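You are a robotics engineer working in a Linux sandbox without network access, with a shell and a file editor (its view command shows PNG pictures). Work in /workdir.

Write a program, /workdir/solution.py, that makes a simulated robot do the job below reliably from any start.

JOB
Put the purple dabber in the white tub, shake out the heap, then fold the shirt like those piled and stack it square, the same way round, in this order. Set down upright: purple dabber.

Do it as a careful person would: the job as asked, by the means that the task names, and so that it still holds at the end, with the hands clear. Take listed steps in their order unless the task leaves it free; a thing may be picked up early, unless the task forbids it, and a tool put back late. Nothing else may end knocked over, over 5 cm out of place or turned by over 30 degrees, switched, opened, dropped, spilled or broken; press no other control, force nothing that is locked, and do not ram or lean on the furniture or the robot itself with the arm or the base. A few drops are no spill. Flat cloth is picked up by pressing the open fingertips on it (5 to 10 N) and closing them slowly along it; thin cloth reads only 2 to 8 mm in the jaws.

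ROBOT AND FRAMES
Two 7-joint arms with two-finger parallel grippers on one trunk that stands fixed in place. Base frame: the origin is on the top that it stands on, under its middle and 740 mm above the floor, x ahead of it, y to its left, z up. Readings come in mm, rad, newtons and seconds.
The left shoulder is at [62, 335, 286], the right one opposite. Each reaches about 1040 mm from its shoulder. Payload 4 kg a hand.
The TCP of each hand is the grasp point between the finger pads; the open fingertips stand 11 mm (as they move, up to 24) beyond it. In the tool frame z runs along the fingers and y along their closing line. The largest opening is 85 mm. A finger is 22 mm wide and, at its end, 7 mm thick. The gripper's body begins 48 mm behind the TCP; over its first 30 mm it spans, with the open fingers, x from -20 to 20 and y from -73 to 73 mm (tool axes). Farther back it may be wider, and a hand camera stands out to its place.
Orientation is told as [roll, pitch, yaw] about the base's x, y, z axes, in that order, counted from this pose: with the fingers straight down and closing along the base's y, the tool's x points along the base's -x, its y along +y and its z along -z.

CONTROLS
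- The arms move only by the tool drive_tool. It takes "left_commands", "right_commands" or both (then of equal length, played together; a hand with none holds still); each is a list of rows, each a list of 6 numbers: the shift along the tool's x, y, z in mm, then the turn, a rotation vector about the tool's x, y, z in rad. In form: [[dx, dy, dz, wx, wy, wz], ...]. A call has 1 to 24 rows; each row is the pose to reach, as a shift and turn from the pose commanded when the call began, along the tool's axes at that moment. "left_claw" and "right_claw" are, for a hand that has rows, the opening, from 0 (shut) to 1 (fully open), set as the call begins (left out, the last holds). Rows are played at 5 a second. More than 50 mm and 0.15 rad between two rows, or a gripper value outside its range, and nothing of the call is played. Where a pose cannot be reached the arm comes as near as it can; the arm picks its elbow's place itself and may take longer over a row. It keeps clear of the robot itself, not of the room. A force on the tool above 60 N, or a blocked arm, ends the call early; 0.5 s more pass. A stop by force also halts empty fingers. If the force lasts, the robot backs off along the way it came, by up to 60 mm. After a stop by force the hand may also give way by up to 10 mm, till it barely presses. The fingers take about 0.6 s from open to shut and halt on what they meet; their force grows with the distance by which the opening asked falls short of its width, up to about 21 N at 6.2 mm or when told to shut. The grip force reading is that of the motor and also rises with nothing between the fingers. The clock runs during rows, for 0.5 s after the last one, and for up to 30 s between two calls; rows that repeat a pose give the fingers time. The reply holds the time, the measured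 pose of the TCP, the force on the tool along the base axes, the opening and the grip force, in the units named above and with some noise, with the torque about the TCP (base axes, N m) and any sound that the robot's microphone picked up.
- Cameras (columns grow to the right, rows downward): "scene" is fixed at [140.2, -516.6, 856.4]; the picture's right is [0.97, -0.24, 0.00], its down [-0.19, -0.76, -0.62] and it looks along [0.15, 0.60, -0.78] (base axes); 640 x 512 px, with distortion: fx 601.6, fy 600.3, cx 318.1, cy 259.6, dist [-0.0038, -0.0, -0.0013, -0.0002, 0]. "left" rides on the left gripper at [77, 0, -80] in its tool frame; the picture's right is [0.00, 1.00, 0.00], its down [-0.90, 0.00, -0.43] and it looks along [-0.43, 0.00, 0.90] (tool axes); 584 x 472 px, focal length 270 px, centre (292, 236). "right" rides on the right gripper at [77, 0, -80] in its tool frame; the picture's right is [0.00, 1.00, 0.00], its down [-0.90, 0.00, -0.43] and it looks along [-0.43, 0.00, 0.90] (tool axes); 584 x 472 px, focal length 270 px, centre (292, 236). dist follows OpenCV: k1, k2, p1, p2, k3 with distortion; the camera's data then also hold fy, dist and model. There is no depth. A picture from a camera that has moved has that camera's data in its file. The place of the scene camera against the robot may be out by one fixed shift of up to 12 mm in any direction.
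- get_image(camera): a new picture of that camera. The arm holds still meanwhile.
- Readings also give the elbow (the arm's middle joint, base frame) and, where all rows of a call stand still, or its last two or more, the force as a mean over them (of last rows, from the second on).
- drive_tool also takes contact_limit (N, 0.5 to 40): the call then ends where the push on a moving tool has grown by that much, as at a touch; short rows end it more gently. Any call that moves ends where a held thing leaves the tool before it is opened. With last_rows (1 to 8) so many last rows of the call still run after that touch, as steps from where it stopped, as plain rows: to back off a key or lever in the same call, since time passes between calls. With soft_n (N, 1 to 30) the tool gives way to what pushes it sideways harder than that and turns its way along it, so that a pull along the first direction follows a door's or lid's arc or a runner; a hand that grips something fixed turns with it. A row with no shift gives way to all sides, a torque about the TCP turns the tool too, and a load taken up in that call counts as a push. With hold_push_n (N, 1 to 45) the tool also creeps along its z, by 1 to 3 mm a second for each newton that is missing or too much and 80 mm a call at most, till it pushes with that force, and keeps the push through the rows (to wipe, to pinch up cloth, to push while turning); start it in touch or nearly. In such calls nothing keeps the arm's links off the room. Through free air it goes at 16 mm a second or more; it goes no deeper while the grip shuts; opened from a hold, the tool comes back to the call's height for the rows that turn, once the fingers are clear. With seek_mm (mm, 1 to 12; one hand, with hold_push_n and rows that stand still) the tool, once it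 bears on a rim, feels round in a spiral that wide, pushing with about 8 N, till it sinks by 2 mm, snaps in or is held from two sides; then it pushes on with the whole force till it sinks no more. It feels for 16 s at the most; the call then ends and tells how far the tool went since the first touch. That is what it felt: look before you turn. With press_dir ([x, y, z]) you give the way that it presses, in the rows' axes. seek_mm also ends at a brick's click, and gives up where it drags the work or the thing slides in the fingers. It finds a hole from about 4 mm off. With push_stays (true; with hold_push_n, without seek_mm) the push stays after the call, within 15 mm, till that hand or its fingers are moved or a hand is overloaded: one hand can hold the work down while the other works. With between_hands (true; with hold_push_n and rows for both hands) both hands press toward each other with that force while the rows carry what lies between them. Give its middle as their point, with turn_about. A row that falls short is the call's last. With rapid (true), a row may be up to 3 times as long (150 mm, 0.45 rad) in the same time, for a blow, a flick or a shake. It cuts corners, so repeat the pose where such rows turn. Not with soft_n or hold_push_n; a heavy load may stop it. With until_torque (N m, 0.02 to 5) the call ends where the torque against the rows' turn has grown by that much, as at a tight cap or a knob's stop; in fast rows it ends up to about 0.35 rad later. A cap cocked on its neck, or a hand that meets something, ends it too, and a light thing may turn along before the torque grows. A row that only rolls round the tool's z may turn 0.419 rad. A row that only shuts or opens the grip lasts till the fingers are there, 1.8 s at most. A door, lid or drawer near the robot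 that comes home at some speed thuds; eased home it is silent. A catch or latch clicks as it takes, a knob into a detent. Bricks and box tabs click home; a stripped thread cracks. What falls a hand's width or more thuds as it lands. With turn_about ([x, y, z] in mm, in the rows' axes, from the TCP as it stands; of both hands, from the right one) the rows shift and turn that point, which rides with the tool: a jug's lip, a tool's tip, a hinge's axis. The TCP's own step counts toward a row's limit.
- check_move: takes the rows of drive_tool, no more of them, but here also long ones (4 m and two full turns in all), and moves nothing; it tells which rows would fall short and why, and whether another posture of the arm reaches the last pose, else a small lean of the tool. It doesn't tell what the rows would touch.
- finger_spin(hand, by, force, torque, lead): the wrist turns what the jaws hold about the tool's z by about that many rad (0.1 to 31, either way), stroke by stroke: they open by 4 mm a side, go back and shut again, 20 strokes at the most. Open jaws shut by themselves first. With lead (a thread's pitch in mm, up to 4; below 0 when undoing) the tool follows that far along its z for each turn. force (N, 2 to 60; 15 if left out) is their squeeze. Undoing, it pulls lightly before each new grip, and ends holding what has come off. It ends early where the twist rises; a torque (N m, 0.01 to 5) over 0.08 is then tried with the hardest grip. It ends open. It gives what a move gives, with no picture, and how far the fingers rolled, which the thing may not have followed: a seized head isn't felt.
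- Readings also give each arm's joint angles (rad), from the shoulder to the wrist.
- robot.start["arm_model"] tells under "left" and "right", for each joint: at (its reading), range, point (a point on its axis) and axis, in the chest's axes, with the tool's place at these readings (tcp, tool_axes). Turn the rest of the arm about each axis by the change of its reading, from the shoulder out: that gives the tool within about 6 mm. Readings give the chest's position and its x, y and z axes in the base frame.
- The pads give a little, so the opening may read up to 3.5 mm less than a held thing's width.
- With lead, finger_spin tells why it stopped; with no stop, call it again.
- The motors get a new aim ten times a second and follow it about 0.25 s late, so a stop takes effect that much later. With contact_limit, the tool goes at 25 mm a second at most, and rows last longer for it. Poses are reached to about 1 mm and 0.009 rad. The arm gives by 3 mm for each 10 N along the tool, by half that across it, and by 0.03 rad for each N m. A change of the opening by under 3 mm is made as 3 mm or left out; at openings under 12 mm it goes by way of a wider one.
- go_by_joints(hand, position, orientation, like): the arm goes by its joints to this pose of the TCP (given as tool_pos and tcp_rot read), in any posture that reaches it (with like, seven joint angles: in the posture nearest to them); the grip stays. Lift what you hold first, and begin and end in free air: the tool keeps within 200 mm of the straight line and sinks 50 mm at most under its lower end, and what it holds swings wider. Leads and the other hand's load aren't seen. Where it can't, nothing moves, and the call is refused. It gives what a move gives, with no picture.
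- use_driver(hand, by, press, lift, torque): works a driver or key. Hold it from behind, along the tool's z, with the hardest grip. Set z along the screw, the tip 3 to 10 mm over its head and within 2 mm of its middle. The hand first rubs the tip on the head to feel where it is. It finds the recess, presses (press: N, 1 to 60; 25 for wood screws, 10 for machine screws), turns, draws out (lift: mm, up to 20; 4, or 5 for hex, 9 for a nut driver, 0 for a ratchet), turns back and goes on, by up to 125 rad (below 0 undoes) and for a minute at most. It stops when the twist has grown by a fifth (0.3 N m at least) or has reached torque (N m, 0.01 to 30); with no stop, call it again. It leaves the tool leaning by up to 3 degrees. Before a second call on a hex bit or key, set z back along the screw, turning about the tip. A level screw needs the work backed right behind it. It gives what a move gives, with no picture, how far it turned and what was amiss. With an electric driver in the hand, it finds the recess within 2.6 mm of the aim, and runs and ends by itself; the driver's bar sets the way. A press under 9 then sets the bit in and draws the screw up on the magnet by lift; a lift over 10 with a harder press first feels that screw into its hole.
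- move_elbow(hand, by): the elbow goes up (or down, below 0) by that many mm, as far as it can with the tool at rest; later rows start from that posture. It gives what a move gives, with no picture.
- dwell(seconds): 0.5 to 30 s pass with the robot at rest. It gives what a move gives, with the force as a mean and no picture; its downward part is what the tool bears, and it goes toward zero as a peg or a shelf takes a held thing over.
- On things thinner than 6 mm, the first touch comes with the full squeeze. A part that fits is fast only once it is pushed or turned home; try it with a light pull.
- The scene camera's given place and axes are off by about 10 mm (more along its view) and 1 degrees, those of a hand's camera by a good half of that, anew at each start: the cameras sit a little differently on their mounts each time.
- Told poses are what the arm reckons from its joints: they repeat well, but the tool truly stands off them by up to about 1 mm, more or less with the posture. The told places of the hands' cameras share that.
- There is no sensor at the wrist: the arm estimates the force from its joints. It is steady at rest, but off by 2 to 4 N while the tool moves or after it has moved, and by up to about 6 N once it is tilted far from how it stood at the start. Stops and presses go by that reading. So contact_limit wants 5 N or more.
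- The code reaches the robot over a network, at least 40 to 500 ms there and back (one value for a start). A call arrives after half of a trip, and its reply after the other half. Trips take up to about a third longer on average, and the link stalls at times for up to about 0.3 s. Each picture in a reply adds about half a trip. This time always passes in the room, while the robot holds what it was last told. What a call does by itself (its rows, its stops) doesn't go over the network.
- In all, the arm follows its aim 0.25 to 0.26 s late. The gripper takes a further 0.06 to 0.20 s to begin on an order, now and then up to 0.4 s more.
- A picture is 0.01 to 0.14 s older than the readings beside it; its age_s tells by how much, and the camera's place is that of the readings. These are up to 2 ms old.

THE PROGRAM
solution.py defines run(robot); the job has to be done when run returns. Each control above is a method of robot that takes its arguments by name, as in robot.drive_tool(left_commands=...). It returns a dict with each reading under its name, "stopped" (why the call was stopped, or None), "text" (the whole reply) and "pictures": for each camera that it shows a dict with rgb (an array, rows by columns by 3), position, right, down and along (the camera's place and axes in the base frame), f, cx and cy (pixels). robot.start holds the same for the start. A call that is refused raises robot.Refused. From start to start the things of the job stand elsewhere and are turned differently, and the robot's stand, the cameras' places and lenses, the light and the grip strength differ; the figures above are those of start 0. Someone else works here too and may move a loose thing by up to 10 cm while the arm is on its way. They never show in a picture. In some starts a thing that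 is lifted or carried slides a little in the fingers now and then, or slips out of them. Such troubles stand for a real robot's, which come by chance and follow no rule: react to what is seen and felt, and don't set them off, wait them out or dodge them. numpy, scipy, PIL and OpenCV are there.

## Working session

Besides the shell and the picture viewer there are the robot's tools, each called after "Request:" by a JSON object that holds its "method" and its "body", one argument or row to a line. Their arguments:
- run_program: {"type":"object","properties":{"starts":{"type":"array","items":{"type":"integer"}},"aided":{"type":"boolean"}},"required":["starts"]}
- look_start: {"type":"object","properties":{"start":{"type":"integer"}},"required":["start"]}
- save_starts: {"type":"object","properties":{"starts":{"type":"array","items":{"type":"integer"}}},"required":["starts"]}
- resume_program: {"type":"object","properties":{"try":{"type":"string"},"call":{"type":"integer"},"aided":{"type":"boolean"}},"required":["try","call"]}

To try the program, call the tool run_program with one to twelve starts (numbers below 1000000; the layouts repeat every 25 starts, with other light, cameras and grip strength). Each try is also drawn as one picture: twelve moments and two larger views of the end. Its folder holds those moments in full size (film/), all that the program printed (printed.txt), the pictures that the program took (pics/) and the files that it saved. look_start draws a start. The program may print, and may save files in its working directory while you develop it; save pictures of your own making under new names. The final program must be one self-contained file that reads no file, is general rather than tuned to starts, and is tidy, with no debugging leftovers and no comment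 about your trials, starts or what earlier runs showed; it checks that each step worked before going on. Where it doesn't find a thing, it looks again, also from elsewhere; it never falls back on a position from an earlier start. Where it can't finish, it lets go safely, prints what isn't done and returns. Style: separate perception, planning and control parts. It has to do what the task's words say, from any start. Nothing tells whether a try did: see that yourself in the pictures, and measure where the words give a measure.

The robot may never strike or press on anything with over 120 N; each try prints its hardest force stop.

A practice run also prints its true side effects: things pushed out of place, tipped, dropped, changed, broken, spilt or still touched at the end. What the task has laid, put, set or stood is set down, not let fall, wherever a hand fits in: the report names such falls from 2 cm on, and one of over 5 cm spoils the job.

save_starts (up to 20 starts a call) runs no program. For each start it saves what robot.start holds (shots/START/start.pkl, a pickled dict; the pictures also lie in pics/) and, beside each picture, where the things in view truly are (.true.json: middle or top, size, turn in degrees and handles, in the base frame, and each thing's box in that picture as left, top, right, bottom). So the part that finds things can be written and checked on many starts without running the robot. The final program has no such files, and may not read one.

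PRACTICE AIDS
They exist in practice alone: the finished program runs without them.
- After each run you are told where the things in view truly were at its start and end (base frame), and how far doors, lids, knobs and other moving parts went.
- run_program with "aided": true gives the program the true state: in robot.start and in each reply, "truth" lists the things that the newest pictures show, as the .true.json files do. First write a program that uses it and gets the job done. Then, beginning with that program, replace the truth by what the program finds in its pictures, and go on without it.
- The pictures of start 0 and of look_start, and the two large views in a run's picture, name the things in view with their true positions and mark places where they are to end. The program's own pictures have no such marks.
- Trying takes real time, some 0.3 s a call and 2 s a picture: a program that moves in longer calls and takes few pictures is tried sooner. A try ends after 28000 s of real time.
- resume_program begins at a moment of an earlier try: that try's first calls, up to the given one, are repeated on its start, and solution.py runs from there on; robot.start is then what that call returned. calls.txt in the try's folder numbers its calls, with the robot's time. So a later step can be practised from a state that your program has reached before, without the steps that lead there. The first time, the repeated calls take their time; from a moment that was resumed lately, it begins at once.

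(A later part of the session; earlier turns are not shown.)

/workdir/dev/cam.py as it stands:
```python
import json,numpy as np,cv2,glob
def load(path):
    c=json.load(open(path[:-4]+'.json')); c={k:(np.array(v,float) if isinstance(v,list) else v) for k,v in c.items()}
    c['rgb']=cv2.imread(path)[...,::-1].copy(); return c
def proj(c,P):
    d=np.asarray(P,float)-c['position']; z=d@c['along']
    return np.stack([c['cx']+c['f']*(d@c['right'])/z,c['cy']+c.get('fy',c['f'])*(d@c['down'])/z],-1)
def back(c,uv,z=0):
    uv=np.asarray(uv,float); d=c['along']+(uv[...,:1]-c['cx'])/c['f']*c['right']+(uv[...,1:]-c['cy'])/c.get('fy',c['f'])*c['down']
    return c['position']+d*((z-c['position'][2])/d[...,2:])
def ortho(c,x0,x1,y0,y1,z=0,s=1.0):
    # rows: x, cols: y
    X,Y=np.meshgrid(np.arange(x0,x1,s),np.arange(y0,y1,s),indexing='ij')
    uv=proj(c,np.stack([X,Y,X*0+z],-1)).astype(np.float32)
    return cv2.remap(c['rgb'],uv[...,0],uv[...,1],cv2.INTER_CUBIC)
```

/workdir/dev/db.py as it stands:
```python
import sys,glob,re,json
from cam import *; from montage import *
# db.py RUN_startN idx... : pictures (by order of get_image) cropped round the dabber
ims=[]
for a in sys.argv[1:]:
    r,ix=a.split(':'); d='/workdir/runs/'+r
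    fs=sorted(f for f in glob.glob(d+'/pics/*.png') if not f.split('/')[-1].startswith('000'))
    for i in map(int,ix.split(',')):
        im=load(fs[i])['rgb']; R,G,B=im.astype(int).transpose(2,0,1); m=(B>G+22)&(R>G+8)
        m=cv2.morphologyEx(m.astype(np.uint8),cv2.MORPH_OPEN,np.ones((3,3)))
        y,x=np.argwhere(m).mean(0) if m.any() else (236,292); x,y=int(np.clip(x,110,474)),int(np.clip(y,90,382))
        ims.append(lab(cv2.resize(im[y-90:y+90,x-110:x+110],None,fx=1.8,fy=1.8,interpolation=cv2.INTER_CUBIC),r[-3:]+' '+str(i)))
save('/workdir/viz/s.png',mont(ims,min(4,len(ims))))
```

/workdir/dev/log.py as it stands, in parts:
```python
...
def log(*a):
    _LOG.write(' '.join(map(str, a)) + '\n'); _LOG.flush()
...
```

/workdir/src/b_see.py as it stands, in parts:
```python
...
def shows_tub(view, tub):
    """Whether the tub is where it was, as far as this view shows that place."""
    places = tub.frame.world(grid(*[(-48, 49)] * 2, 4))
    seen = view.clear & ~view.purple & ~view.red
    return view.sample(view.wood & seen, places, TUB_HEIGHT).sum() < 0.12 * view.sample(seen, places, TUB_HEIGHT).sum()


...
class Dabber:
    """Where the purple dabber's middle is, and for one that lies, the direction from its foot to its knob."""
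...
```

Request:
{"method": "run_program", "body": {
  "starts": [125,127,128,130,131,135,137,138,139,140,141,149],
  "aided": true
}}

```text
start 125: the program ran to its end; ended at 143 s after 62 calls; force stops 0; side effects: none; picture: runs/034_start125/film.png
truly, at the start (base frame, mm): purple dabber middle [426.0, 232.0, 25.0], turned 113.0 degrees; dabber tub top [441.0, -231.0, 4.0], turned 102.0 degrees; yellow painting shirt middle [246.0, -223.0, 32.0], its own corners (two of the hem, then the upper outer ends) [[242.0, -174.0, 1.0], [267.0, -235.0, 1.0], [298.0, -294.0, 1.0], [184.0, -185.0, 1.0]], the middle of its top edge [270.0, -257.0, 34.0], 19% lying open; orange dabber middle [405.0, -207.0, 29.0], turned 102.0 degrees; white tub middle [441.0, -231.0, 20.0], turned 102.0 degrees
truly, at the end (base frame, mm): purple dabber middle [456.0, -239.0, 29.0], turned -144.0 degrees; dabber tub top [442.0, -232.0, 4.0], turned 102.0 degrees; yellow painting shirt middle [246.0, -223.0, 32.0], its own corners (two of the hem, then the upper outer ends) [[242.0, -174.0, 1.0], [267.0, -235.0, 1.0], [298.0, -294.0, 1.0], [184.0, -185.0, 1.0]], the middle of its top edge [270.0, -257.0, 34.0], 19% lying open; orange dabber middle [405.0, -208.0, 29.0], turned 102.0 degrees; white tub middle [442.0, -232.0, 20.0], turned 102.0 degrees; folded blue painting shirt middle [300.0, 433.0, 35.0], turned 107.0 degrees; folded red painting shirt middle [294.0, 428.0, 14.0], turned 106.0 degrees; shirt tray middle [298.0, 430.0, 7.0], turned 107.0 degrees

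start 127: the program ran to its end; ended at 250 s after 114 calls; force stops 0; side effects: dabber purple was dropped, not set down; purple dabber was let fall 7 cm into its place; picture: runs/034_start127/film.png
truly, at the start (base frame, mm): purple dabber middle [435.0, 203.0, 25.0], turned 84.0 degrees; dabber tub top [386.0, -290.0, 4.0], turned 96.0 degrees; yellow painting shirt middle [204.0, -195.0, 32.0], its own corners (two of the hem, then the upper outer ends) [[222.0, -150.0, 1.0], [217.0, -215.0, 1.0], [217.0, -282.0, 1.0], [166.0, -132.0, 1.0]], the middle of its top edge [209.0, -236.0, 34.0], 19% lying open; white tub middle [386.0, -290.0, 20.0], turned 96.0 degrees; orange dabber middle [352.0, -263.0, 29.0], turned 96.0 degrees
truly, at the end (base frame, mm): purple dabber middle [373.0, -351.0, 19.0], turned 111.0 degrees; dabber tub top [402.0, -329.0, 4.0], turned 89.0 degrees; yellow painting shirt middle [204.0, -195.0, 32.0], its own corners (two of the hem, then the upper outer ends) [[222.0, -150.0, 1.0], [217.0, -215.0, 1.0], [217.0, -282.0, 1.0], [166.0, -132.0, 1.0]], the middle of its top edge [209.0, -236.0, 34.0], 19% lying open; orange dabber middle [371.0, -312.0, 29.0], turned 89.0 degrees; folded blue painting shirt middle [321.0, 409.0, 35.0], turned 103.0 degrees; white tub middle [402.0, -329.0, 20.0], turned 89.0 degrees; shirt tray middle [319.0, 407.0, 7.0], turned 103.0 degrees

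start 128: the program ran to its end; ended at 136 s after 58 calls; force stops 0; side effects: none; picture: runs/034_start128/film.png
truly, at the start (base frame, mm): purple dabber middle [463.0, 230.0, 25.0], turned 85.0 degrees; dabber tub top [454.0, -260.0, 4.0], turned 120.0 degrees; yellow painting shirt middle [197.0, -120.0, 32.0], its own corners (two of the hem, then the upper outer ends) [[225.0, -80.0, 1.0], [207.0, -143.0, 1.0], [193.0, -208.0, 1.0], [173.0, -51.0, 1.0]], the middle of its top edge [194.0, -162.0, 34.0], 19% lying open; orange dabber middle [412.0, -248.0, 29.0], turned 120.0 degrees; white tub middle [454.0, -260.0, 20.0], turned 120.0 degrees
truly, at the end (base frame, mm): purple dabber middle [462.0, -295.0, 29.0], turned -87.0 degrees; dabber tub top [454.0, -295.0, 4.0], turned 111.0 degrees; yellow painting shirt middle [197.0, -120.0, 32.0], its own corners (two of the hem, then the upper outer ends) [[225.0, -80.0, 1.0], [207.0, -143.0, 1.0], [193.0, -208.0, 1.0], [173.0, -51.0, 1.0]], the middle of its top edge [194.0, -162.0, 34.0], 19% lying open; folded blue painting shirt middle [385.0, 395.0, 35.0], turned 89.0 degrees; orange dabber middle [414.0, -274.0, 29.0], turned 112.0 degrees; white tub middle [454.0, -295.0, 20.0], turned 111.0 degrees; folded red painting shirt middle [379.0, 396.0, 14.0], turned 88.0 degrees; shirt tray middle [382.0, 394.0, 7.0], turned 88.0 degrees

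start 130: the program ran to its end; ended at 188 s after 99 calls; force stops 0; side effects: dabber tub was pushed out of place; purple dabber was let fall 3 cm into its place; picture: runs/034_start130/film.png
truly, at the start (base frame, mm): purple dabber middle [441.0, 229.0, 25.0], turned 95.0 degrees; dabber tub top [449.0, -309.0, 4.0], turned 114.0 degrees; yellow painting shirt middle [204.0, -189.0, 32.0], its own corners (two of the hem, then the upper outer ends) [[228.0, -147.0, 1.0], [215.0, -211.0, 1.0], [207.0, -278.0, 1.0], [174.0, -123.0, 1.0]], the middle of its top edge [204.0, -231.0, 34.0], 19% lying open; orange dabber middle [408.0, -293.0, 29.0], turned 114.0 degrees; white tub middle [449.0, -309.0, 20.0], turned 114.0 degrees
truly, at the end (base frame, mm): purple dabber middle [447.0, -389.0, 19.0], turned -119.0 degrees; dabber tub top [420.0, -397.0, 4.0], turned 166.0 degrees; yellow painting shirt middle [204.0, -189.0, 32.0], its own corners (two of the hem, then the upper outer ends) [[228.0, -147.0, 1.0], [215.0, -211.0, 1.0], [207.0, -278.0, 1.0], [174.0, -123.0, 1.0]], the middle of its top edge [204.0, -231.0, 34.0], 19% lying open; folded blue painting shirt middle [319.0, 386.0, 35.0], turned 89.0 degrees; orange dabber middle [384.0, -427.0, 29.0], turned 174.0 degrees; white tub middle [420.0, -397.0, 20.0], turned 166.0 degrees; folded red painting shirt middle [312.0, 387.0, 14.0], turned 88.0 degrees; shirt tray middle [316.0, 385.0, 7.0], turned 88.0 degrees

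start 131: the program ran to its end; ended at 157 s after 100 calls; force stops 0; side effects: dabber purple was dropped, not set down; purple dabber was let fall 5 cm into its place; picture: runs/034_start131/film.png
truly, at the start (base frame, mm): purple dabber middle [460.0, 211.0, 25.0], turned 72.0 degrees; dabber tub top [423.0, -320.0, 4.0], turned 58.0 degrees; yellow painting shirt middle [252.0, -206.0, 32.0], its own corners (two of the hem, then the upper outer ends) [[285.0, -169.0, 1.0], [259.0, -230.0, 1.0], [237.0, -293.0, 1.0], [237.0, -135.0, 1.0]], the middle of its top edge [244.0, -247.0, 34.0], 19% lying open; white tub middle [423.0, -320.0, 20.0], turned 58.0 degrees; orange dabber middle [413.0, -277.0, 29.0], turned 58.0 degrees
truly, at the end (base frame, mm): purple dabber middle [480.0, -236.0, 15.0], turned -168.0 degrees; dabber tub top [419.0, -326.0, 4.0], turned 57.0 degrees; yellow painting shirt middle [252.0, -206.0, 32.0], its own corners (two of the hem, then the upper outer ends) [[285.0, -169.0, 1.0], [259.0, -230.0, 1.0], [237.0, -293.0, 1.0], [237.0, -135.0, 1.0]], the middle of its top edge [244.0, -247.0, 34.0], 19% lying open; orange dabber middle [411.0, -282.0, 29.0], turned 57.0 degrees; folded blue painting shirt middle [342.0, 412.0, 35.0], turned 96.0 degrees; white tub middle [419.0, -326.0, 20.0], turned 57.0 degrees; folded red painting shirt middle [333.0, 406.0, 14.0], turned 95.0 degrees; shirt tray middle [339.0, 410.0, 7.0], turned 96.0 degrees

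start 135: the program ran to its end; ended at 158 s after 74 calls; force stops 0; side effects: none; picture: runs/034_start135/film.png
truly, at the start (base frame, mm): purple dabber middle [419.0, -97.0, 25.0], turned 75.0 degrees; dabber tub top [396.0, -623.0, 4.0], turned 120.0 degrees; yellow painting shirt middle [248.0, -492.0, 32.0], its own corners (two of the hem, then the upper outer ends) [[280.0, -455.0, 1.0], [255.0, -516.0, 1.0], [235.0, -579.0, 1.0], [232.0, -421.0, 1.0]], the middle of its top edge [241.0, -533.0, 34.0], 19% lying open; orange dabber middle [353.0, -611.0, 29.0], turned 120.0 degrees; white tub middle [396.0, -623.0, 20.0], turned 120.0 degrees; folded blue painting shirt middle [334.0, 129.0, 35.0], turned 96.0 degrees; folded red painting shirt middle [325.0, 124.0, 14.0], turned 95.0 degrees; shirt tray middle [331.0, 127.0, 7.0], turned 95.0 degrees
truly, at the end (base frame, mm): purple dabber middle [421.0, -582.0, 29.0], turned 45.0 degrees; dabber tub top [405.0, -584.0, 4.0], turned 123.0 degrees; yellow painting shirt middle [248.0, -492.0, 32.0], its own corners (two of the hem, then the upper outer ends) [[280.0, -455.0, 1.0], [255.0, -516.0, 1.0], [235.0, -579.0, 1.0], [232.0, -421.0, 1.0]], the middle of its top edge [241.0, -533.0, 34.0], 19% lying open; folded blue painting shirt middle [334.0, 129.0, 35.0], turned 96.0 degrees; folded red painting shirt middle [325.0, 124.0, 14.0], turned 95.0 degrees

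start 137: the program ran to its end; ended at 213 s after 102 calls; force stops 0; side effects: none; picture: runs/034_start137/film.png
truly, at the start (base frame, mm): purple dabber middle [414.0, 108.0, 25.0], turned 115.0 degrees; dabber tub top [415.0, -404.0, 4.0], turned 92.0 degrees; yellow painting shirt middle [257.0, -283.0, 32.0], its own corners (two of the hem, then the upper outer ends) [[257.0, -234.0, 1.0], [277.0, -296.0, 1.0], [302.0, -359.0, 1.0], [199.0, -239.0, 1.0]], the middle of its top edge [277.0, -319.0, 34.0], 19% lying open; white tub middle [415.0, -404.0, 20.0], turned 92.0 degrees; orange dabber middle [383.0, -374.0, 29.0], turned 92.0 degrees
truly, at the end (base frame, mm): purple dabber middle [429.0, -411.0, 29.0], turned 113.0 degrees; dabber tub top [415.0, -404.0, 4.0], turned 92.0 degrees; yellow painting shirt middle [257.0, -283.0, 32.0], its own corners (two of the hem, then the upper outer ends) [[257.0, -234.0, 1.0], [277.0, -296.0, 1.0], [302.0, -359.0, 1.0], [199.0, -239.0, 1.0]], the middle of its top edge [277.0, -319.0, 34.0], 19% lying open; folded blue painting shirt middle [308.0, 315.0, 35.0], turned 103.0 degrees; orange dabber middle [383.0, -374.0, 29.0], turned 92.0 degrees; folded red painting shirt middle [301.0, 307.0, 14.0], turned 102.0 degrees; white tub middle [415.0, -404.0, 20.0], turned 92.0 degrees; shirt tray middle [305.0, 313.0, 7.0], turned 102.0 degrees

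start 138: the program ran to its end; ended at 201 s after 106 calls; force stops 0; side effects: none; picture: runs/034_start138/film.png
truly, at the start (base frame, mm): purple dabber middle [451.0, 278.0, 25.0], turned 86.0 degrees; dabber tub top [445.0, -89.0, 4.0], turned 74.0 degrees; yellow painting shirt middle [220.0, -171.0, 32.0], its own corners (two of the hem, then the upper outer ends) [[231.0, -124.0, 1.0], [237.0, -189.0, 1.0], [248.0, -255.0, 1.0], [173.0, -116.0, 1.0]], the middle of its top edge [233.0, -211.0, 34.0], 19% lying open; white tub middle [445.0, -89.0, 20.0], turned 74.0 degrees; orange dabber middle [424.0, -50.0, 29.0], turned 74.0 degrees; folded blue painting shirt middle [334.0, 460.0, 35.0], turned 79.0 degrees
truly, at the end (base frame, mm): purple dabber middle [461.0, 133.0, 15.0], turned 23.0 degrees; dabber tub top [445.0, -89.0, 4.0], turned 74.0 degrees; yellow painting shirt middle [220.0, -171.0, 32.0], its own corners (two of the hem, then the upper outer ends) [[231.0, -124.0, 1.0], [237.0, -189.0, 1.0], [248.0, -255.0, 1.0], [173.0, -116.0, 1.0]], the middle of its top edge [233.0, -211.0, 34.0], 19% lying open; folded blue painting shirt middle [334.0, 460.0, 35.0], turned 79.0 degrees; folded red painting shirt middle [328.0, 466.0, 14.0], turned 78.0 degrees

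start 139: the program ran to its end; ended at 84 s after 39 calls; force stops 0; side effects: none; picture: runs/034_start139/film.png
truly, at the start (base frame, mm): purple dabber middle [346.0, 246.0, 25.0], turned 56.0 degrees; dabber tub top [329.0, -282.0, 4.0], turned 59.0 degrees; yellow painting shirt middle [106.0, -153.0, 32.0], its own corners (two of the hem, then the upper outer ends) [[105.0, -104.0, 1.0], [127.0, -166.0, 1.0], [153.0, -228.0, 1.0], [47.0, -110.0, 1.0]], the middle of its top edge [127.0, -189.0, 34.0], 19% lying open; white tub middle [329.0, -282.0, 20.0], turned 59.0 degrees; orange dabber middle [319.0, -240.0, 29.0], turned 59.0 degrees; folded blue painting shirt middle [282.0, 446.0, 35.0], turned 84.0 degrees
truly, at the end (base frame, mm): purple dabber middle [337.0, -303.0, 29.0], turned 25.0 degrees; dabber tub top [329.0, -283.0, 4.0], turned 60.0 degrees; yellow painting shirt middle [106.0, -153.0, 32.0], its own corners (two of the hem, then the upper outer ends) [[105.0, -104.0, 1.0], [127.0, -166.0, 1.0], [153.0, -228.0, 1.0], [47.0, -110.0, 1.0]], the middle of its top edge [127.0, -189.0, 34.0], 19% lying open; orange dabber middle [318.0, -240.0, 29.0], turned 60.0 degrees; white tub middle [329.0, -283.0, 20.0], turned 60.0 degrees; folded blue painting shirt middle [282.0, 446.0, 35.0], turned 84.0 degrees; folded red painting shirt middle [276.0, 451.0, 14.0], turned 83.0 degrees

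start 140: the program ran to its end; ended at 106 s after 42 calls; force stops 0; side effects: none; picture: runs/034_start140/film.png
truly, at the start (base frame, mm): purple dabber middle [427.0, 211.0, 25.0], turned 61.0 degrees; dabber tub top [448.0, -219.0, 4.0], turned 84.0 degrees; yellow painting shirt middle [222.0, -159.0, 32.0], its own corners (two of the hem, then the upper outer ends) [[250.0, -119.0, 1.0], [231.0, -182.0, 1.0], [217.0, -247.0, 1.0], [198.0, -90.0, 1.0]], the middle of its top edge [219.0, -201.0, 34.0], 19% lying open; white tub middle [448.0, -219.0, 20.0], turned 84.0 degrees; orange dabber middle [420.0, -185.0, 29.0], turned 84.0 degrees
truly, at the end (base frame, mm): purple dabber middle [458.0, -230.0, 29.0], turned 83.0 degrees; dabber tub top [448.0, -219.0, 4.0], turned 84.0 degrees; yellow painting shirt middle [222.0, -159.0, 32.0], its own corners (two of the hem, then the upper outer ends) [[250.0, -119.0, 1.0], [231.0, -182.0, 1.0], [217.0, -247.0, 1.0], [198.0, -90.0, 1.0]], the middle of its top edge [219.0, -201.0, 34.0], 19% lying open; folded blue painting shirt middle [305.0, 406.0, 35.0], turned 94.0 degrees; orange dabber middle [421.0, -185.0, 29.0], turned 84.0 degrees; white tub middle [448.0, -219.0, 20.0], turned 84.0 degrees; folded red painting shirt middle [296.0, 402.0, 14.0], turned 93.0 degrees; shirt tray middle [302.0, 405.0, 7.0], turned 94.0 degrees

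start 141: the program ran to its end; ended at 136 s after 64 calls; force stops 0; side effects: none; picture: runs/034_start141/film.png
truly, at the start (base frame, mm): purple dabber middle [442.0, 209.0, 25.0], turned 50.0 degrees; dabber tub top [479.0, -259.0, 4.0], turned 93.0 degrees; yellow painting shirt middle [218.0, -165.0, 32.0], its own corners (two of the hem, then the upper outer ends) [[215.0, -116.0, 1.0], [239.0, -177.0, 1.0], [267.0, -238.0, 1.0], [157.0, -125.0, 1.0]], the middle of its top edge [241.0, -200.0, 34.0], 19% lying open; orange dabber middle [447.0, -230.0, 29.0], turned 93.0 degrees; white tub middle [479.0, -259.0, 20.0], turned 93.0 degrees; folded blue painting shirt middle [382.0, 431.0, 35.0], turned 87.0 degrees; folded red painting shirt middle [375.0, 433.0, 14.0], turned 86.0 degrees; shirt tray middle [379.0, 429.0, 7.0], turned 87.0 degrees
truly, at the end (base frame, mm): purple dabber middle [489.0, -264.0, 29.0], turned 29.0 degrees; dabber tub top [479.0, -259.0, 4.0], turned 93.0 degrees; yellow painting shirt middle [218.0, -165.0, 32.0], its own corners (two of the hem, then the upper outer ends) [[215.0, -116.0, 1.0], [239.0, -177.0, 1.0], [267.0, -238.0, 1.0], [157.0, -125.0, 1.0]], the middle of its top edge [241.0, -200.0, 34.0], 19% lying open; orange dabber middle [447.0, -230.0, 29.0], turned 93.0 degrees; folded blue painting shirt middle [382.0, 431.0, 35.0], turned 87.0 degrees; white tub middle [479.0, -259.0, 20.0], turned 93.0 degrees; folded red painting shirt middle [375.0, 433.0, 14.0], turned 86.0 degrees; shirt tray middle [379.0, 429.0, 7.0], turned 87.0 degrees

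start 149: the program ran to its end; ended at 171 s after 101 calls; force stops 0; side effects: none; picture: runs/034_start149/film.png
truly, at the start (base frame, mm): purple dabber middle [435.0, 268.0, 25.0], turned 118.0 degrees; dabber tub top [432.0, -250.0, 4.0], turned 96.0 degrees; yellow painting shirt middle [242.0, -34.0, 32.0], its own corners (two of the hem, then the upper outer ends) [[254.0, 13.0, 1.0], [259.0, -52.0, 1.0], [268.0, -118.0, 1.0], [196.0, 22.0, 1.0]], the middle of its top edge [254.0, -74.0, 34.0], 19% lying open; white tub middle [432.0, -250.0, 20.0], turned 96.0 degrees; orange dabber middle [397.0, -222.0, 29.0], turned 96.0 degrees; folded blue painting shirt middle [337.0, 463.0, 35.0], turned 102.0 degrees; folded red painting shirt middle [330.0, 455.0, 14.0], turned 101.0 degrees
truly, at the end (base frame, mm): purple dabber middle [441.0, 285.0, 15.0], turned 145.0 degrees; dabber tub top [432.0, -252.0, 4.0], turned 95.0 degrees; yellow painting shirt middle [242.0, -34.0, 32.0], its own corners (two of the hem, then the upper outer ends) [[254.0, 13.0, 1.0], [259.0, -52.0, 1.0], [268.0, -118.0, 1.0], [196.0, 22.0, 1.0]], the middle of its top edge [254.0, -74.0, 34.0], 19% lying open; orange dabber middle [397.0, -223.0, 29.0], turned 96.0 degrees; white tub middle [432.0, -252.0, 20.0], turned 95.0 degrees; folded blue painting shirt middle [337.0, 463.0, 35.0], turned 102.0 degrees; folded red painting shirt middle [330.0, 455.0, 14.0], turned 101.0 degrees
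```

```bash
cd /workdir/runs; cat > ../dev/dl.sh <<'EOF'
r=$1; shift; for s in "$@"; do echo "=== $s"; cat /workdir/runs/${r}_start$s/printed.txt; sed -n '/FORCED/,$p' /workdir/runs/${r}_start$s/log.txt | grep -av 'truth\|find_tub\|camera_shift\|travel\|get_image\|let_go\|go_home\|> None\|shows_tub.*True' | sed 's/np.float64//g; s/array//g; s/([0-9]*s cpu [0-9]*) //; s/<put_dabber_in_tub//; s/<run//; s/ e[0-9]*//g; s/[LR]([^)]*) w8[45].[0-9] F([^)]*)//; s/; the commanded.*//; s/, cut=False//; s/the force on the tool changed by as much as was asked/T/; s/Dabber(place=//; s/<move_dabber//' | cut -c1-${W:-150}; done
EOF
bash ../dev/dl.sh 034 138 149 131 127 | head -230
```

```text
=== 138
FORCED 1
#18 move_dabber t=48.3 L(452 -27 116) w50.0 F(-1 -0 -0)   
#19 move_dabber t=49.6 L(452 -27 116) w0.0 F(-1 -0 -0)   
trouble forced: left the tool
  find_dabber 0.1s -> ([416., 57.]), lying=340)
  find_dabber 0.1s -> ([415., 60.]), lying=340)
  plan_righting 0.2s -> Transfer(hand='right', take=([426., 56., 10., -20., 41., -15.]), put=([452., 278., 36., 10., -54., -10.]))
  find_dabber 0.1s -> ([409., 65.]), lying=340)
trouble the dabber is not under the hand
  find_dabber 0.1s -> ([416., 64.]), lying=340)
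  find_dabber 0.1s -> ([416., 64.]), lying=340)
  plan_righting 0.2s -> Transfer(hand='right', take=([427., 61., 10., -20., 41., -15.]), put=([452., 278., 36., 10., -54., -10.]))
  find_dabber 0.1s -> ([408., 65.]), lying=340)
#41 set_jaws t=87.8  R(444 56 89) w47.9 F(-1 -0 2)  
#42 move_dabber t=90.9  R(436 57 28) w47.9 F(-0 1 2)  
#43 set_jaws t=92.0  R(436 57 28) w21.6 F(-0 1 2)  
#44 move_dabber t=95.4  R(434 156 83) w21.6 F(-1 -1 -0)  
#45 move_dabber t=98.7  R(434 275 88) w21.6 F(-0 1 -3)  
#46 set_down t=101.4  R(434 276 50) w21.6 F(-2 1 -3)  
  find_dabber 0.1s -> ([452., 277.]), lying=None)
  plan_into_tub 0.5s -> Transfer(hand='left', take=([452., 277., 25., -60., 0., -0.]), put=([ 450., -101., 29., -63., 0., -0.]))
  find_dabber 0.1s -> ([452., 278.]), lying=None)
#59 set_jaws t=124.3 L(454 278 94) w48.5 F(-1 -1 -1)   
#60 move_dabber t=126.7 L(454 278 49) w48.5 F(-0 -0 1)   
#61 set_jaws t=128.3 L(454 278 49) w21.6 F(-0 -0 1)   
#62 move_dabber t=130.5 L(454 103 60) w0.0 F(-1 0 1)  stopped in row 8 (left hand): the held thing left the tool
trouble stopped in row 8 (left hand): the held thing left the tool
  find_dabber 0.1s -> ([462., 125.]), lying=140)
  find_dabber 0.1s -> ([462., 131.]), lying=290)
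  plan_righting 0.1s -> Transfer(hand='left', take=([466., 121., 10., -70., 15., -41.]), put=([452., 278., 36., -70., -19., 52.]))
  find_dabber 0.1s -> ([458., 141.]), lying=290)
trouble the dabber is not under the hand
  find_dabber 0.1s -> ([462., 124.]), lying=290)
  find_dabber 0.1s -> ([462., 127.]), lying=290)
  plan_righting 0.1s -> Transfer(hand='left', take=([466., 116., 10., -70., 15., -41.]), put=([452., 278., 36., -70., -19., 52.]))
  find_dabber 0.1s -> ([458., 141.]), lying=290)
trouble the dabber is not under the hand
  find_dabber 0.1s -> ([462., 124.]), lying=290)
  find_dabber 0.1s -> ([462., 127.]), lying=290)
  plan_righting 0.1s -> Transfer(hand='left', take=([466., 116., 10., -70., 15., -41.]), put=([452., 278., 36., -70., -19., 52.]))
  find_dabber 0.1s -> ([458., 141.]), lying=290)
trouble the dabber is not under the hand
  find_dabber 0.1s -> ([462., 124.]), lying=290)
  find_dabber 0.1s -> ([462., 127.]), lying=290)
  plan_righting 0.1s -> Transfer(hand='left', take=([466., 116., 10., -70., 15., -41.]), put=([452., 278., 36., -70., -19., 52.]))
  find_dabber 0.1s -> ([458., 140.]), lying=290)
trouble the dabber is not under the hand
trouble final the purple dabber does not stand in the tub
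=== 149
FORCED 2
#17 move_dabber t=45.8 L(443 -199 116) w50.0 F(-0 -1 -1)   
#18 move_dabber t=47.0 L(443 -199 116) w0.0 F(-0 -1 -1)   
trouble forced: left the tool
  find_dabber 0.1s -> ([ 426., -244.]), lying=250)
  find_dabber 0.1s -> ([ 426., -244.]), lying=250)
  plan_righting 0.1s -> Transfer(hand='left', take=([ 420., -262., 6., -110., -0., -0.]), put=([ 434., 264., 2., -110., -0., -0.]))
  find_dabber 0.1s -> ([ 428., -238.]), lying=250)
#29 set_jaws t=63.7 L(422 -262 94) w48.5 F(-0 -2 -1)   
#30 move_dabber t=67.0 L(422 -262 30) w48.5 F(-0 -0 -1)   
#31 set_jaws t=68.2 L(422 -262 30) w21.5 F(-0 -0 -1)   
#32 move_dabber t=74.1 L(435 264 36) w21.5 F(-0 -1 -1)   
#33 set_down t=75.6 L(435 263 26) w21.5 F(-0 0 0)  stopped in row 3 (left hand): T
  find_dabber 0.1s -> ([440., 284.]), lying=250)
  plan_righting 0.2s -> Transfer(hand='left', take=([ 436., 274., 10., -110., -15., -41.]), put=([ 434., 264., 36., -110., 19., 52.]))
  find_dabber 0.1s -> ([443., 294.]), lying=250)
trouble the dabber is not under the hand
  find_dabber 0.1s -> ([440., 285.]), lying=250)
  plan_righting 0.2s -> Transfer(hand='left', take=([ 436., 275., 10., -110., -15., -41.]), put=([ 434., 264., 36., -110., 19., 52.]))
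  find_dabber 0.1s -> ([443., 295.]), lying=250)
trouble the dabber is not under the hand
  find_dabber 0.1s -> ([440., 285.]), lying=250)
  plan_righting 0.1s -> Transfer(hand='left', take=([ 436., 275., 10., -110., -15., -41.]), put=([ 434., 264., 36., -110., 19., 52.]))
  find_dabber 0.1s -> ([443., 294.]), lying=250)
trouble the dabber is not under the hand
  find_dabber 0.1s -> ([439., 285.]), lying=250)
  plan_righting 0.1s -> Transfer(hand='left', take=([ 436., 275., 10., -110., -15., -41.]), put=([ 434., 264., 36., -110., 19., 52.]))
  find_dabber 0.1s -> ([443., 295.]), lying=250)
trouble the dabber is not under the hand
  find_dabber 0.1s -> ([440., 285.]), lying=250)
  plan_righting 0.1s -> Transfer(hand='left', take=([ 436., 275., 10., -110., -15., -41.]), put=([ 434., 264., 36., -110., 19., 52.]))
  find_dabber 0.1s -> ([443., 294.]), lying=250)
trouble the dabber is not under the hand
  find_dabber 0.1s -> ([440., 285.]), lying=250)
  plan_righting 0.1s -> Transfer(hand='left', take=([ 436., 275., 10., -110., -15., -41.]), put=([ 434., 264., 36., -110., 19., 52.]))
  find_dabber 0.1s -> ([443., 294.]), lying=250)
trouble the dabber is not under the hand
trouble final the purple dabber does not stand in the tub
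=== 131
FORCED 2
#17 move_dabber t=43.5  R(429 -269 117) w49.9 F(1 1 0)  
#18 move_dabber t=44.8  R(429 -269 117) w0.0 F(1 1 0)  
trouble forced: left the tool
  find_dabber 0.1s -> ([ 481., -237.]), lying=290)
  find_dabber 0.1s -> ([ 480., -236.]), lying=300)
  plan_righting 0.1s -> Transfer(hand='right', take=([ 486., -246., 10., -60., 22., -38.]), put=([460., 211., 36., -30., -48., 28.]))
  find_dabber 0.1s -> ([ 475., -224.]), lying=120)
#28 set_jaws t=57.2  R(492 -261 87) w48.4 F(2 0 -0)  
#29 move_dabber t=59.8  R(493 -260 52) w48.4 F(1 1 1) stopped in row 9 (right hand): T
#30 set_jaws t=61.1  R(492 -261 53) w0.0 F(1 2 1)  
trouble the dabber is not in the jaws
  find_dabber 0.1s -> ([ 481., -237.]), lying=290)
  find_dabber 0.1s -> ([ 481., -236.]), lying=290)
  plan_righting 0.1s -> Transfer(hand='right', take=([ 485., -247., 10., -70., 15., -41.]), put=([460., 211., 36., -10., -54., 10.]))
  find_dabber 0.1s -> ([ 478., -227.]), lying=290)
trouble the dabber is not under the hand
  find_dabber 0.1s -> ([ 480., -237.]), lying=300)
  find_dabber 0.1s -> ([ 481., -236.]), lying=290)
  plan_righting 0.2s -> Transfer(hand='right', take=([ 485., -247., 10., -70., 15., -41.]), put=([460., 211., 36., -10., -54., 10.]))
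  find_dabber 0.1s -> ([ 477., -226.]), lying=290)
trouble the dabber is not under the hand
  find_dabber 0.1s -> ([ 480., -236.]), lying=300)
  find_dabber 0.1s -> ([ 481., -236.]), lying=300)
  plan_righting 0.1s -> Transfer(hand='right', take=([ 486., -246., 10., -60., 22., -38.]), put=([460., 211., 36., -30., -48., 28.]))
  find_dabber 0.1s -> ([ 475., -225.]), lying=120)
trouble the dabber is not under the hand
  find_dabber 0.1s -> ([ 480., -237.]), lying=300)
  find_dabber 0.1s -> ([ 480., -236.]), lying=300)
  plan_righting 0.1s -> Transfer(hand='right', take=([ 486., -246., 10., -60., 22., -38.]), put=([460., 211., 36., -30., -48., 28.]))
  find_dabber 0.1s -> ([ 475., -224.]), lying=120)
trouble the dabber is not under the hand
  find_dabber 0.1s -> ([ 481., -236.]), lying=300)
  find_dabber 0.1s -> ([ 481., -236.]), lying=290)
  plan_righting 0.1s -> Transfer(hand='right', take=([ 485., -247., 10., -70., 15., -41.]), put=([460., 211., 36., -10., -54., 10.]))
  find_dabber 0.1s -> ([ 478., -227.]), lying=290)
trouble the dabber is not under the hand
  find_dabber 0.1s -> ([ 480., -236.]), lying=300)
  find_dabber 0.1s -> ([ 481., -237.]), lying=300)
  plan_righting 0.2s -> Transfer(hand='right', take=([ 486., -246., 10., -60., 22., -38.]), put=([460., 211., 36., -30., -48., 28.]))
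  find_dabber 0.1s -> ([ 475., -224.]), lying=120)
trouble the dabber is not under the hand
trouble final the purple dabber does not stand in the tub
=== 127
FORCED 2
#17 move_dabber t=51.5  R(402 -245 116) w49.9 F(2 1 0)  
#18 move_dabber t=53.0  R(402 -245 116) w0.0 F(2 1 0)  
trouble forced: left the tool
  find_dabber 0.1s -> ([ 357., -328.]), lying=180)
  find_dabber 0.1s -> ([ 358., -327.]), lying=190)
  plan_righting 0.1s -> Transfer(hand='right', take=([ 339., -331., 6., 10., -0., -0.]), put=([433., 203., 2., 10., -0., -0.]))
  find_dabber 0.1s -> ([ 355., -328.]), lying=None)
#30 set_jaws t=75.8  R(339 -332 94) w48.4 F(2 0 0)  
#31 move_dabber t=78.5  R(340 -332 61) w48.4 F(3 -0 1) stopped in row 8 (right hand): T
#32 set_jaws t=80.7  R(340 -332 64) w0.0 F(3 2 8)  
trouble the dabber is not in the jaws
  find_dabber 0.1s -> ([ 358., -330.]), lying=190)
  find_dabber 0.1s -> ([ 360., -332.]), lying=190)
  plan_righting 0.1s -> Transfer(hand='right', take=([ 342., -335., 6., 10., -0., -0.]), put=([433., 203., 2., 10., -0., -0.]))
  find_dabber 0.1s -> ([ 356., -331.]), lying=None)
#43 set_jaws t=104.1  R(341 -337 93) w48.4 F(1 2 -1)  
#44 move_dabber t=106.8  R(342 -336 61) w48.4 F(2 2 4) stopped in row 8 (right hand): T
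#45 set_jaws t=108.7  R(343 -336 63) w0.0 F(2 4 10)  
trouble the dabber is not in the jaws
  find_dabber 0.1s -> ([ 362., -344.]), lying=180)
  find_dabber 0.1s -> ([ 364., -345.]), lying=190)
  plan_righting 0.1s -> Transfer(hand='right', take=([ 346., -349., 6., 10., -0., -0.]), put=([433., 203., 2., 10., -0., -0.]))
  find_dabber 0.1s -> ([ 360., -345.]), lying=None)
#56 set_jaws t=130.3  R(345 -350 94) w48.4 F(1 2 -0)  
#57 move_dabber t=133.1  R(345 -350 61) w48.4 F(3 2 4) stopped in row 8 (right hand): T
#58 set_jaws t=135.0  R(347 -350 64) w0.0 F(2 4 9)  
trouble the dabber is not in the jaws
  find_dabber 0.1s -> ([ 364., -348.]), lying=180)
  find_dabber 0.1s -> ([ 364., -345.]), lying=190)
  plan_righting 0.1s -> Transfer(hand='right', take=([ 345., -348., 6., 10., -0., -0.]), put=([433., 203., 2., 10., -0., -0.]))
  find_dabber 0.1s -> ([ 362., -347.]), lying=None)
#69 set_jaws t=157.9  R(345 -350 94) w48.4 F(2 0 1)  
#70 move_dabber t=160.7  R(345 -350 61) w48.4 F(1 1 2) stopped in row 8 (right hand): T
#71 set_jaws t=162.2  R(346 -350 64) w0.0 F(1 2 9)  
trouble the dabber is not in the jaws
  find_dabber 0.1s -> ([ 365., -349.]), lying=190)
  find_dabber 0.1s -> ([ 366., -348.]), lying=190)
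  plan_righting 0.1s -> Transfer(hand='right', take=([ 347., -351., 6., 10., -0., -0.]), put=([433., 203., 2., 10., -0., -0.]))
  find_dabber 0.1s -> ([ 363., -350.]), lying=None)
#82 set_jaws t=183.5  R(347 -354 93) w48.4 F(2 0 -0)  
#83 move_dabber t=186.2  R(346 -354 61) w48.4 F(2 2 4) stopped in row 8 (right hand): T
#84 set_jaws t=187.7  R(348 -354 64) w0.0 F(4 3 10)  
trouble the dabber is not in the jaws
  find_dabber 0.1s -> ([ 366., -351.]), lying=190)
  find_dabber 0.1s -> ([ 367., -351.]), lying=190)
  plan_righting 0.1s -> Transfer(hand='right', take=([ 348., -354., 6., 10., -0., -0.]), put=([433., 203., 2., 10., -0., -0.]))
  find_dabber 0.1s -> ([ 364., -353.]), lying=None)
#95 set_jaws t=209.4  R(348 -357 94) w48.0 F(2 0 -1)  
#96 move_dabber t=212.1  R(347 -357 61) w48.0 F(1 0 2) stopped in row 8 (right hand): T
#97 set_jaws t=214.1  R(349 -356 64) w0.0 F(-0 2 9)  
trouble the dabber is not in the jaws
  find_dabber 0.1s -> ([ 368., -351.]), lying=190)
  find_dabber 0.1s -> ([ 368., -351.]), lying=190)
  plan_righting 0.0s -> Transfer(hand='right', take=([ 349., -354., 6., 10., -0., -0.]), put=([433., 203., 2., 10., -0., -0.]))
  find_dabber 0.1s -> ([ 365., -353.]), lying=190)
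#108 set_jaws t=235.8  R(349 -357 93) w48.4 F(1 0 1)  
#109 move_dabber t=238.5  R(349 -356 61) w48.4 F(2 2 3) stopped in row 8 (right hand): T
#110 set_jaws t=240.2  R(350 -356 64) w0.0 F(1 3 10)  
trouble the dabber is not in the jaws
trouble final the purple dabber does not stand in the tub
```

```bash
cd /workdir/dev; grep -a 'get_image' ../runs/034_start138/log.txt | cut -c1-90 | cat -n | tail -14; n=$(ls ../runs/034_start138/pics/*.png | grep -v /000 | wc -l); m=$(ls ../runs/034_start149/pics/*.png | grep -v /000 | wc -l); k=$(ls ../runs/034_start131/pics/*.png | grep -v /000 | wc -l); python3 db.py 034_start138:$((n-12)),$((n-11)),$((n-10)),$((n-2)),$((n-1)) 034_start149:$((m-2)),$((m-1)) 034_start131:$((k-2)),$((k-1))
```

```text
    13	#56 picture<look<locate<put_dabber_in_tub get_image {'camera': 'left'}
    14	#58 picture<move_dabber<put_dabber_in_tub<run get_image {'camera': 'left'}
    15	#66 picture<look<locate<see_tub get_image {'camera': 'left'}
    16	#69 picture<look<locate<put_dabber_in_tub get_image {'camera': 'left'}
    17	#72 picture<move_dabber<put_dabber_in_tub<run get_image {'camera': 'left'}
    18	#76 picture<look<locate<see_tub get_image {'camera': 'right'}
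    19	#79 picture<look<locate<put_dabber_in_tub get_image {'camera': 'right'}
    20	#82 picture<move_dabber<put_dabber_in_tub<run get_image {'camera': 'left'}
    21	#86 picture<look<locate<see_tub get_image {'camera': 'right'}
    22	#89 picture<look<locate<put_dabber_in_tub get_image {'camera': 'right'}
    23	#92 picture<move_dabber<put_dabber_in_tub<run get_image {'camera': 'left'}
    24	#96 picture<look<locate<see_tub get_image {'camera': 'right'}
    25	#99 picture<look<locate<put_dabber_in_tub get_image {'camera': 'right'}
    26	#102 picture<move_dabber<put_dabber_in_tub<run get_image {'camera': 'left'}
```

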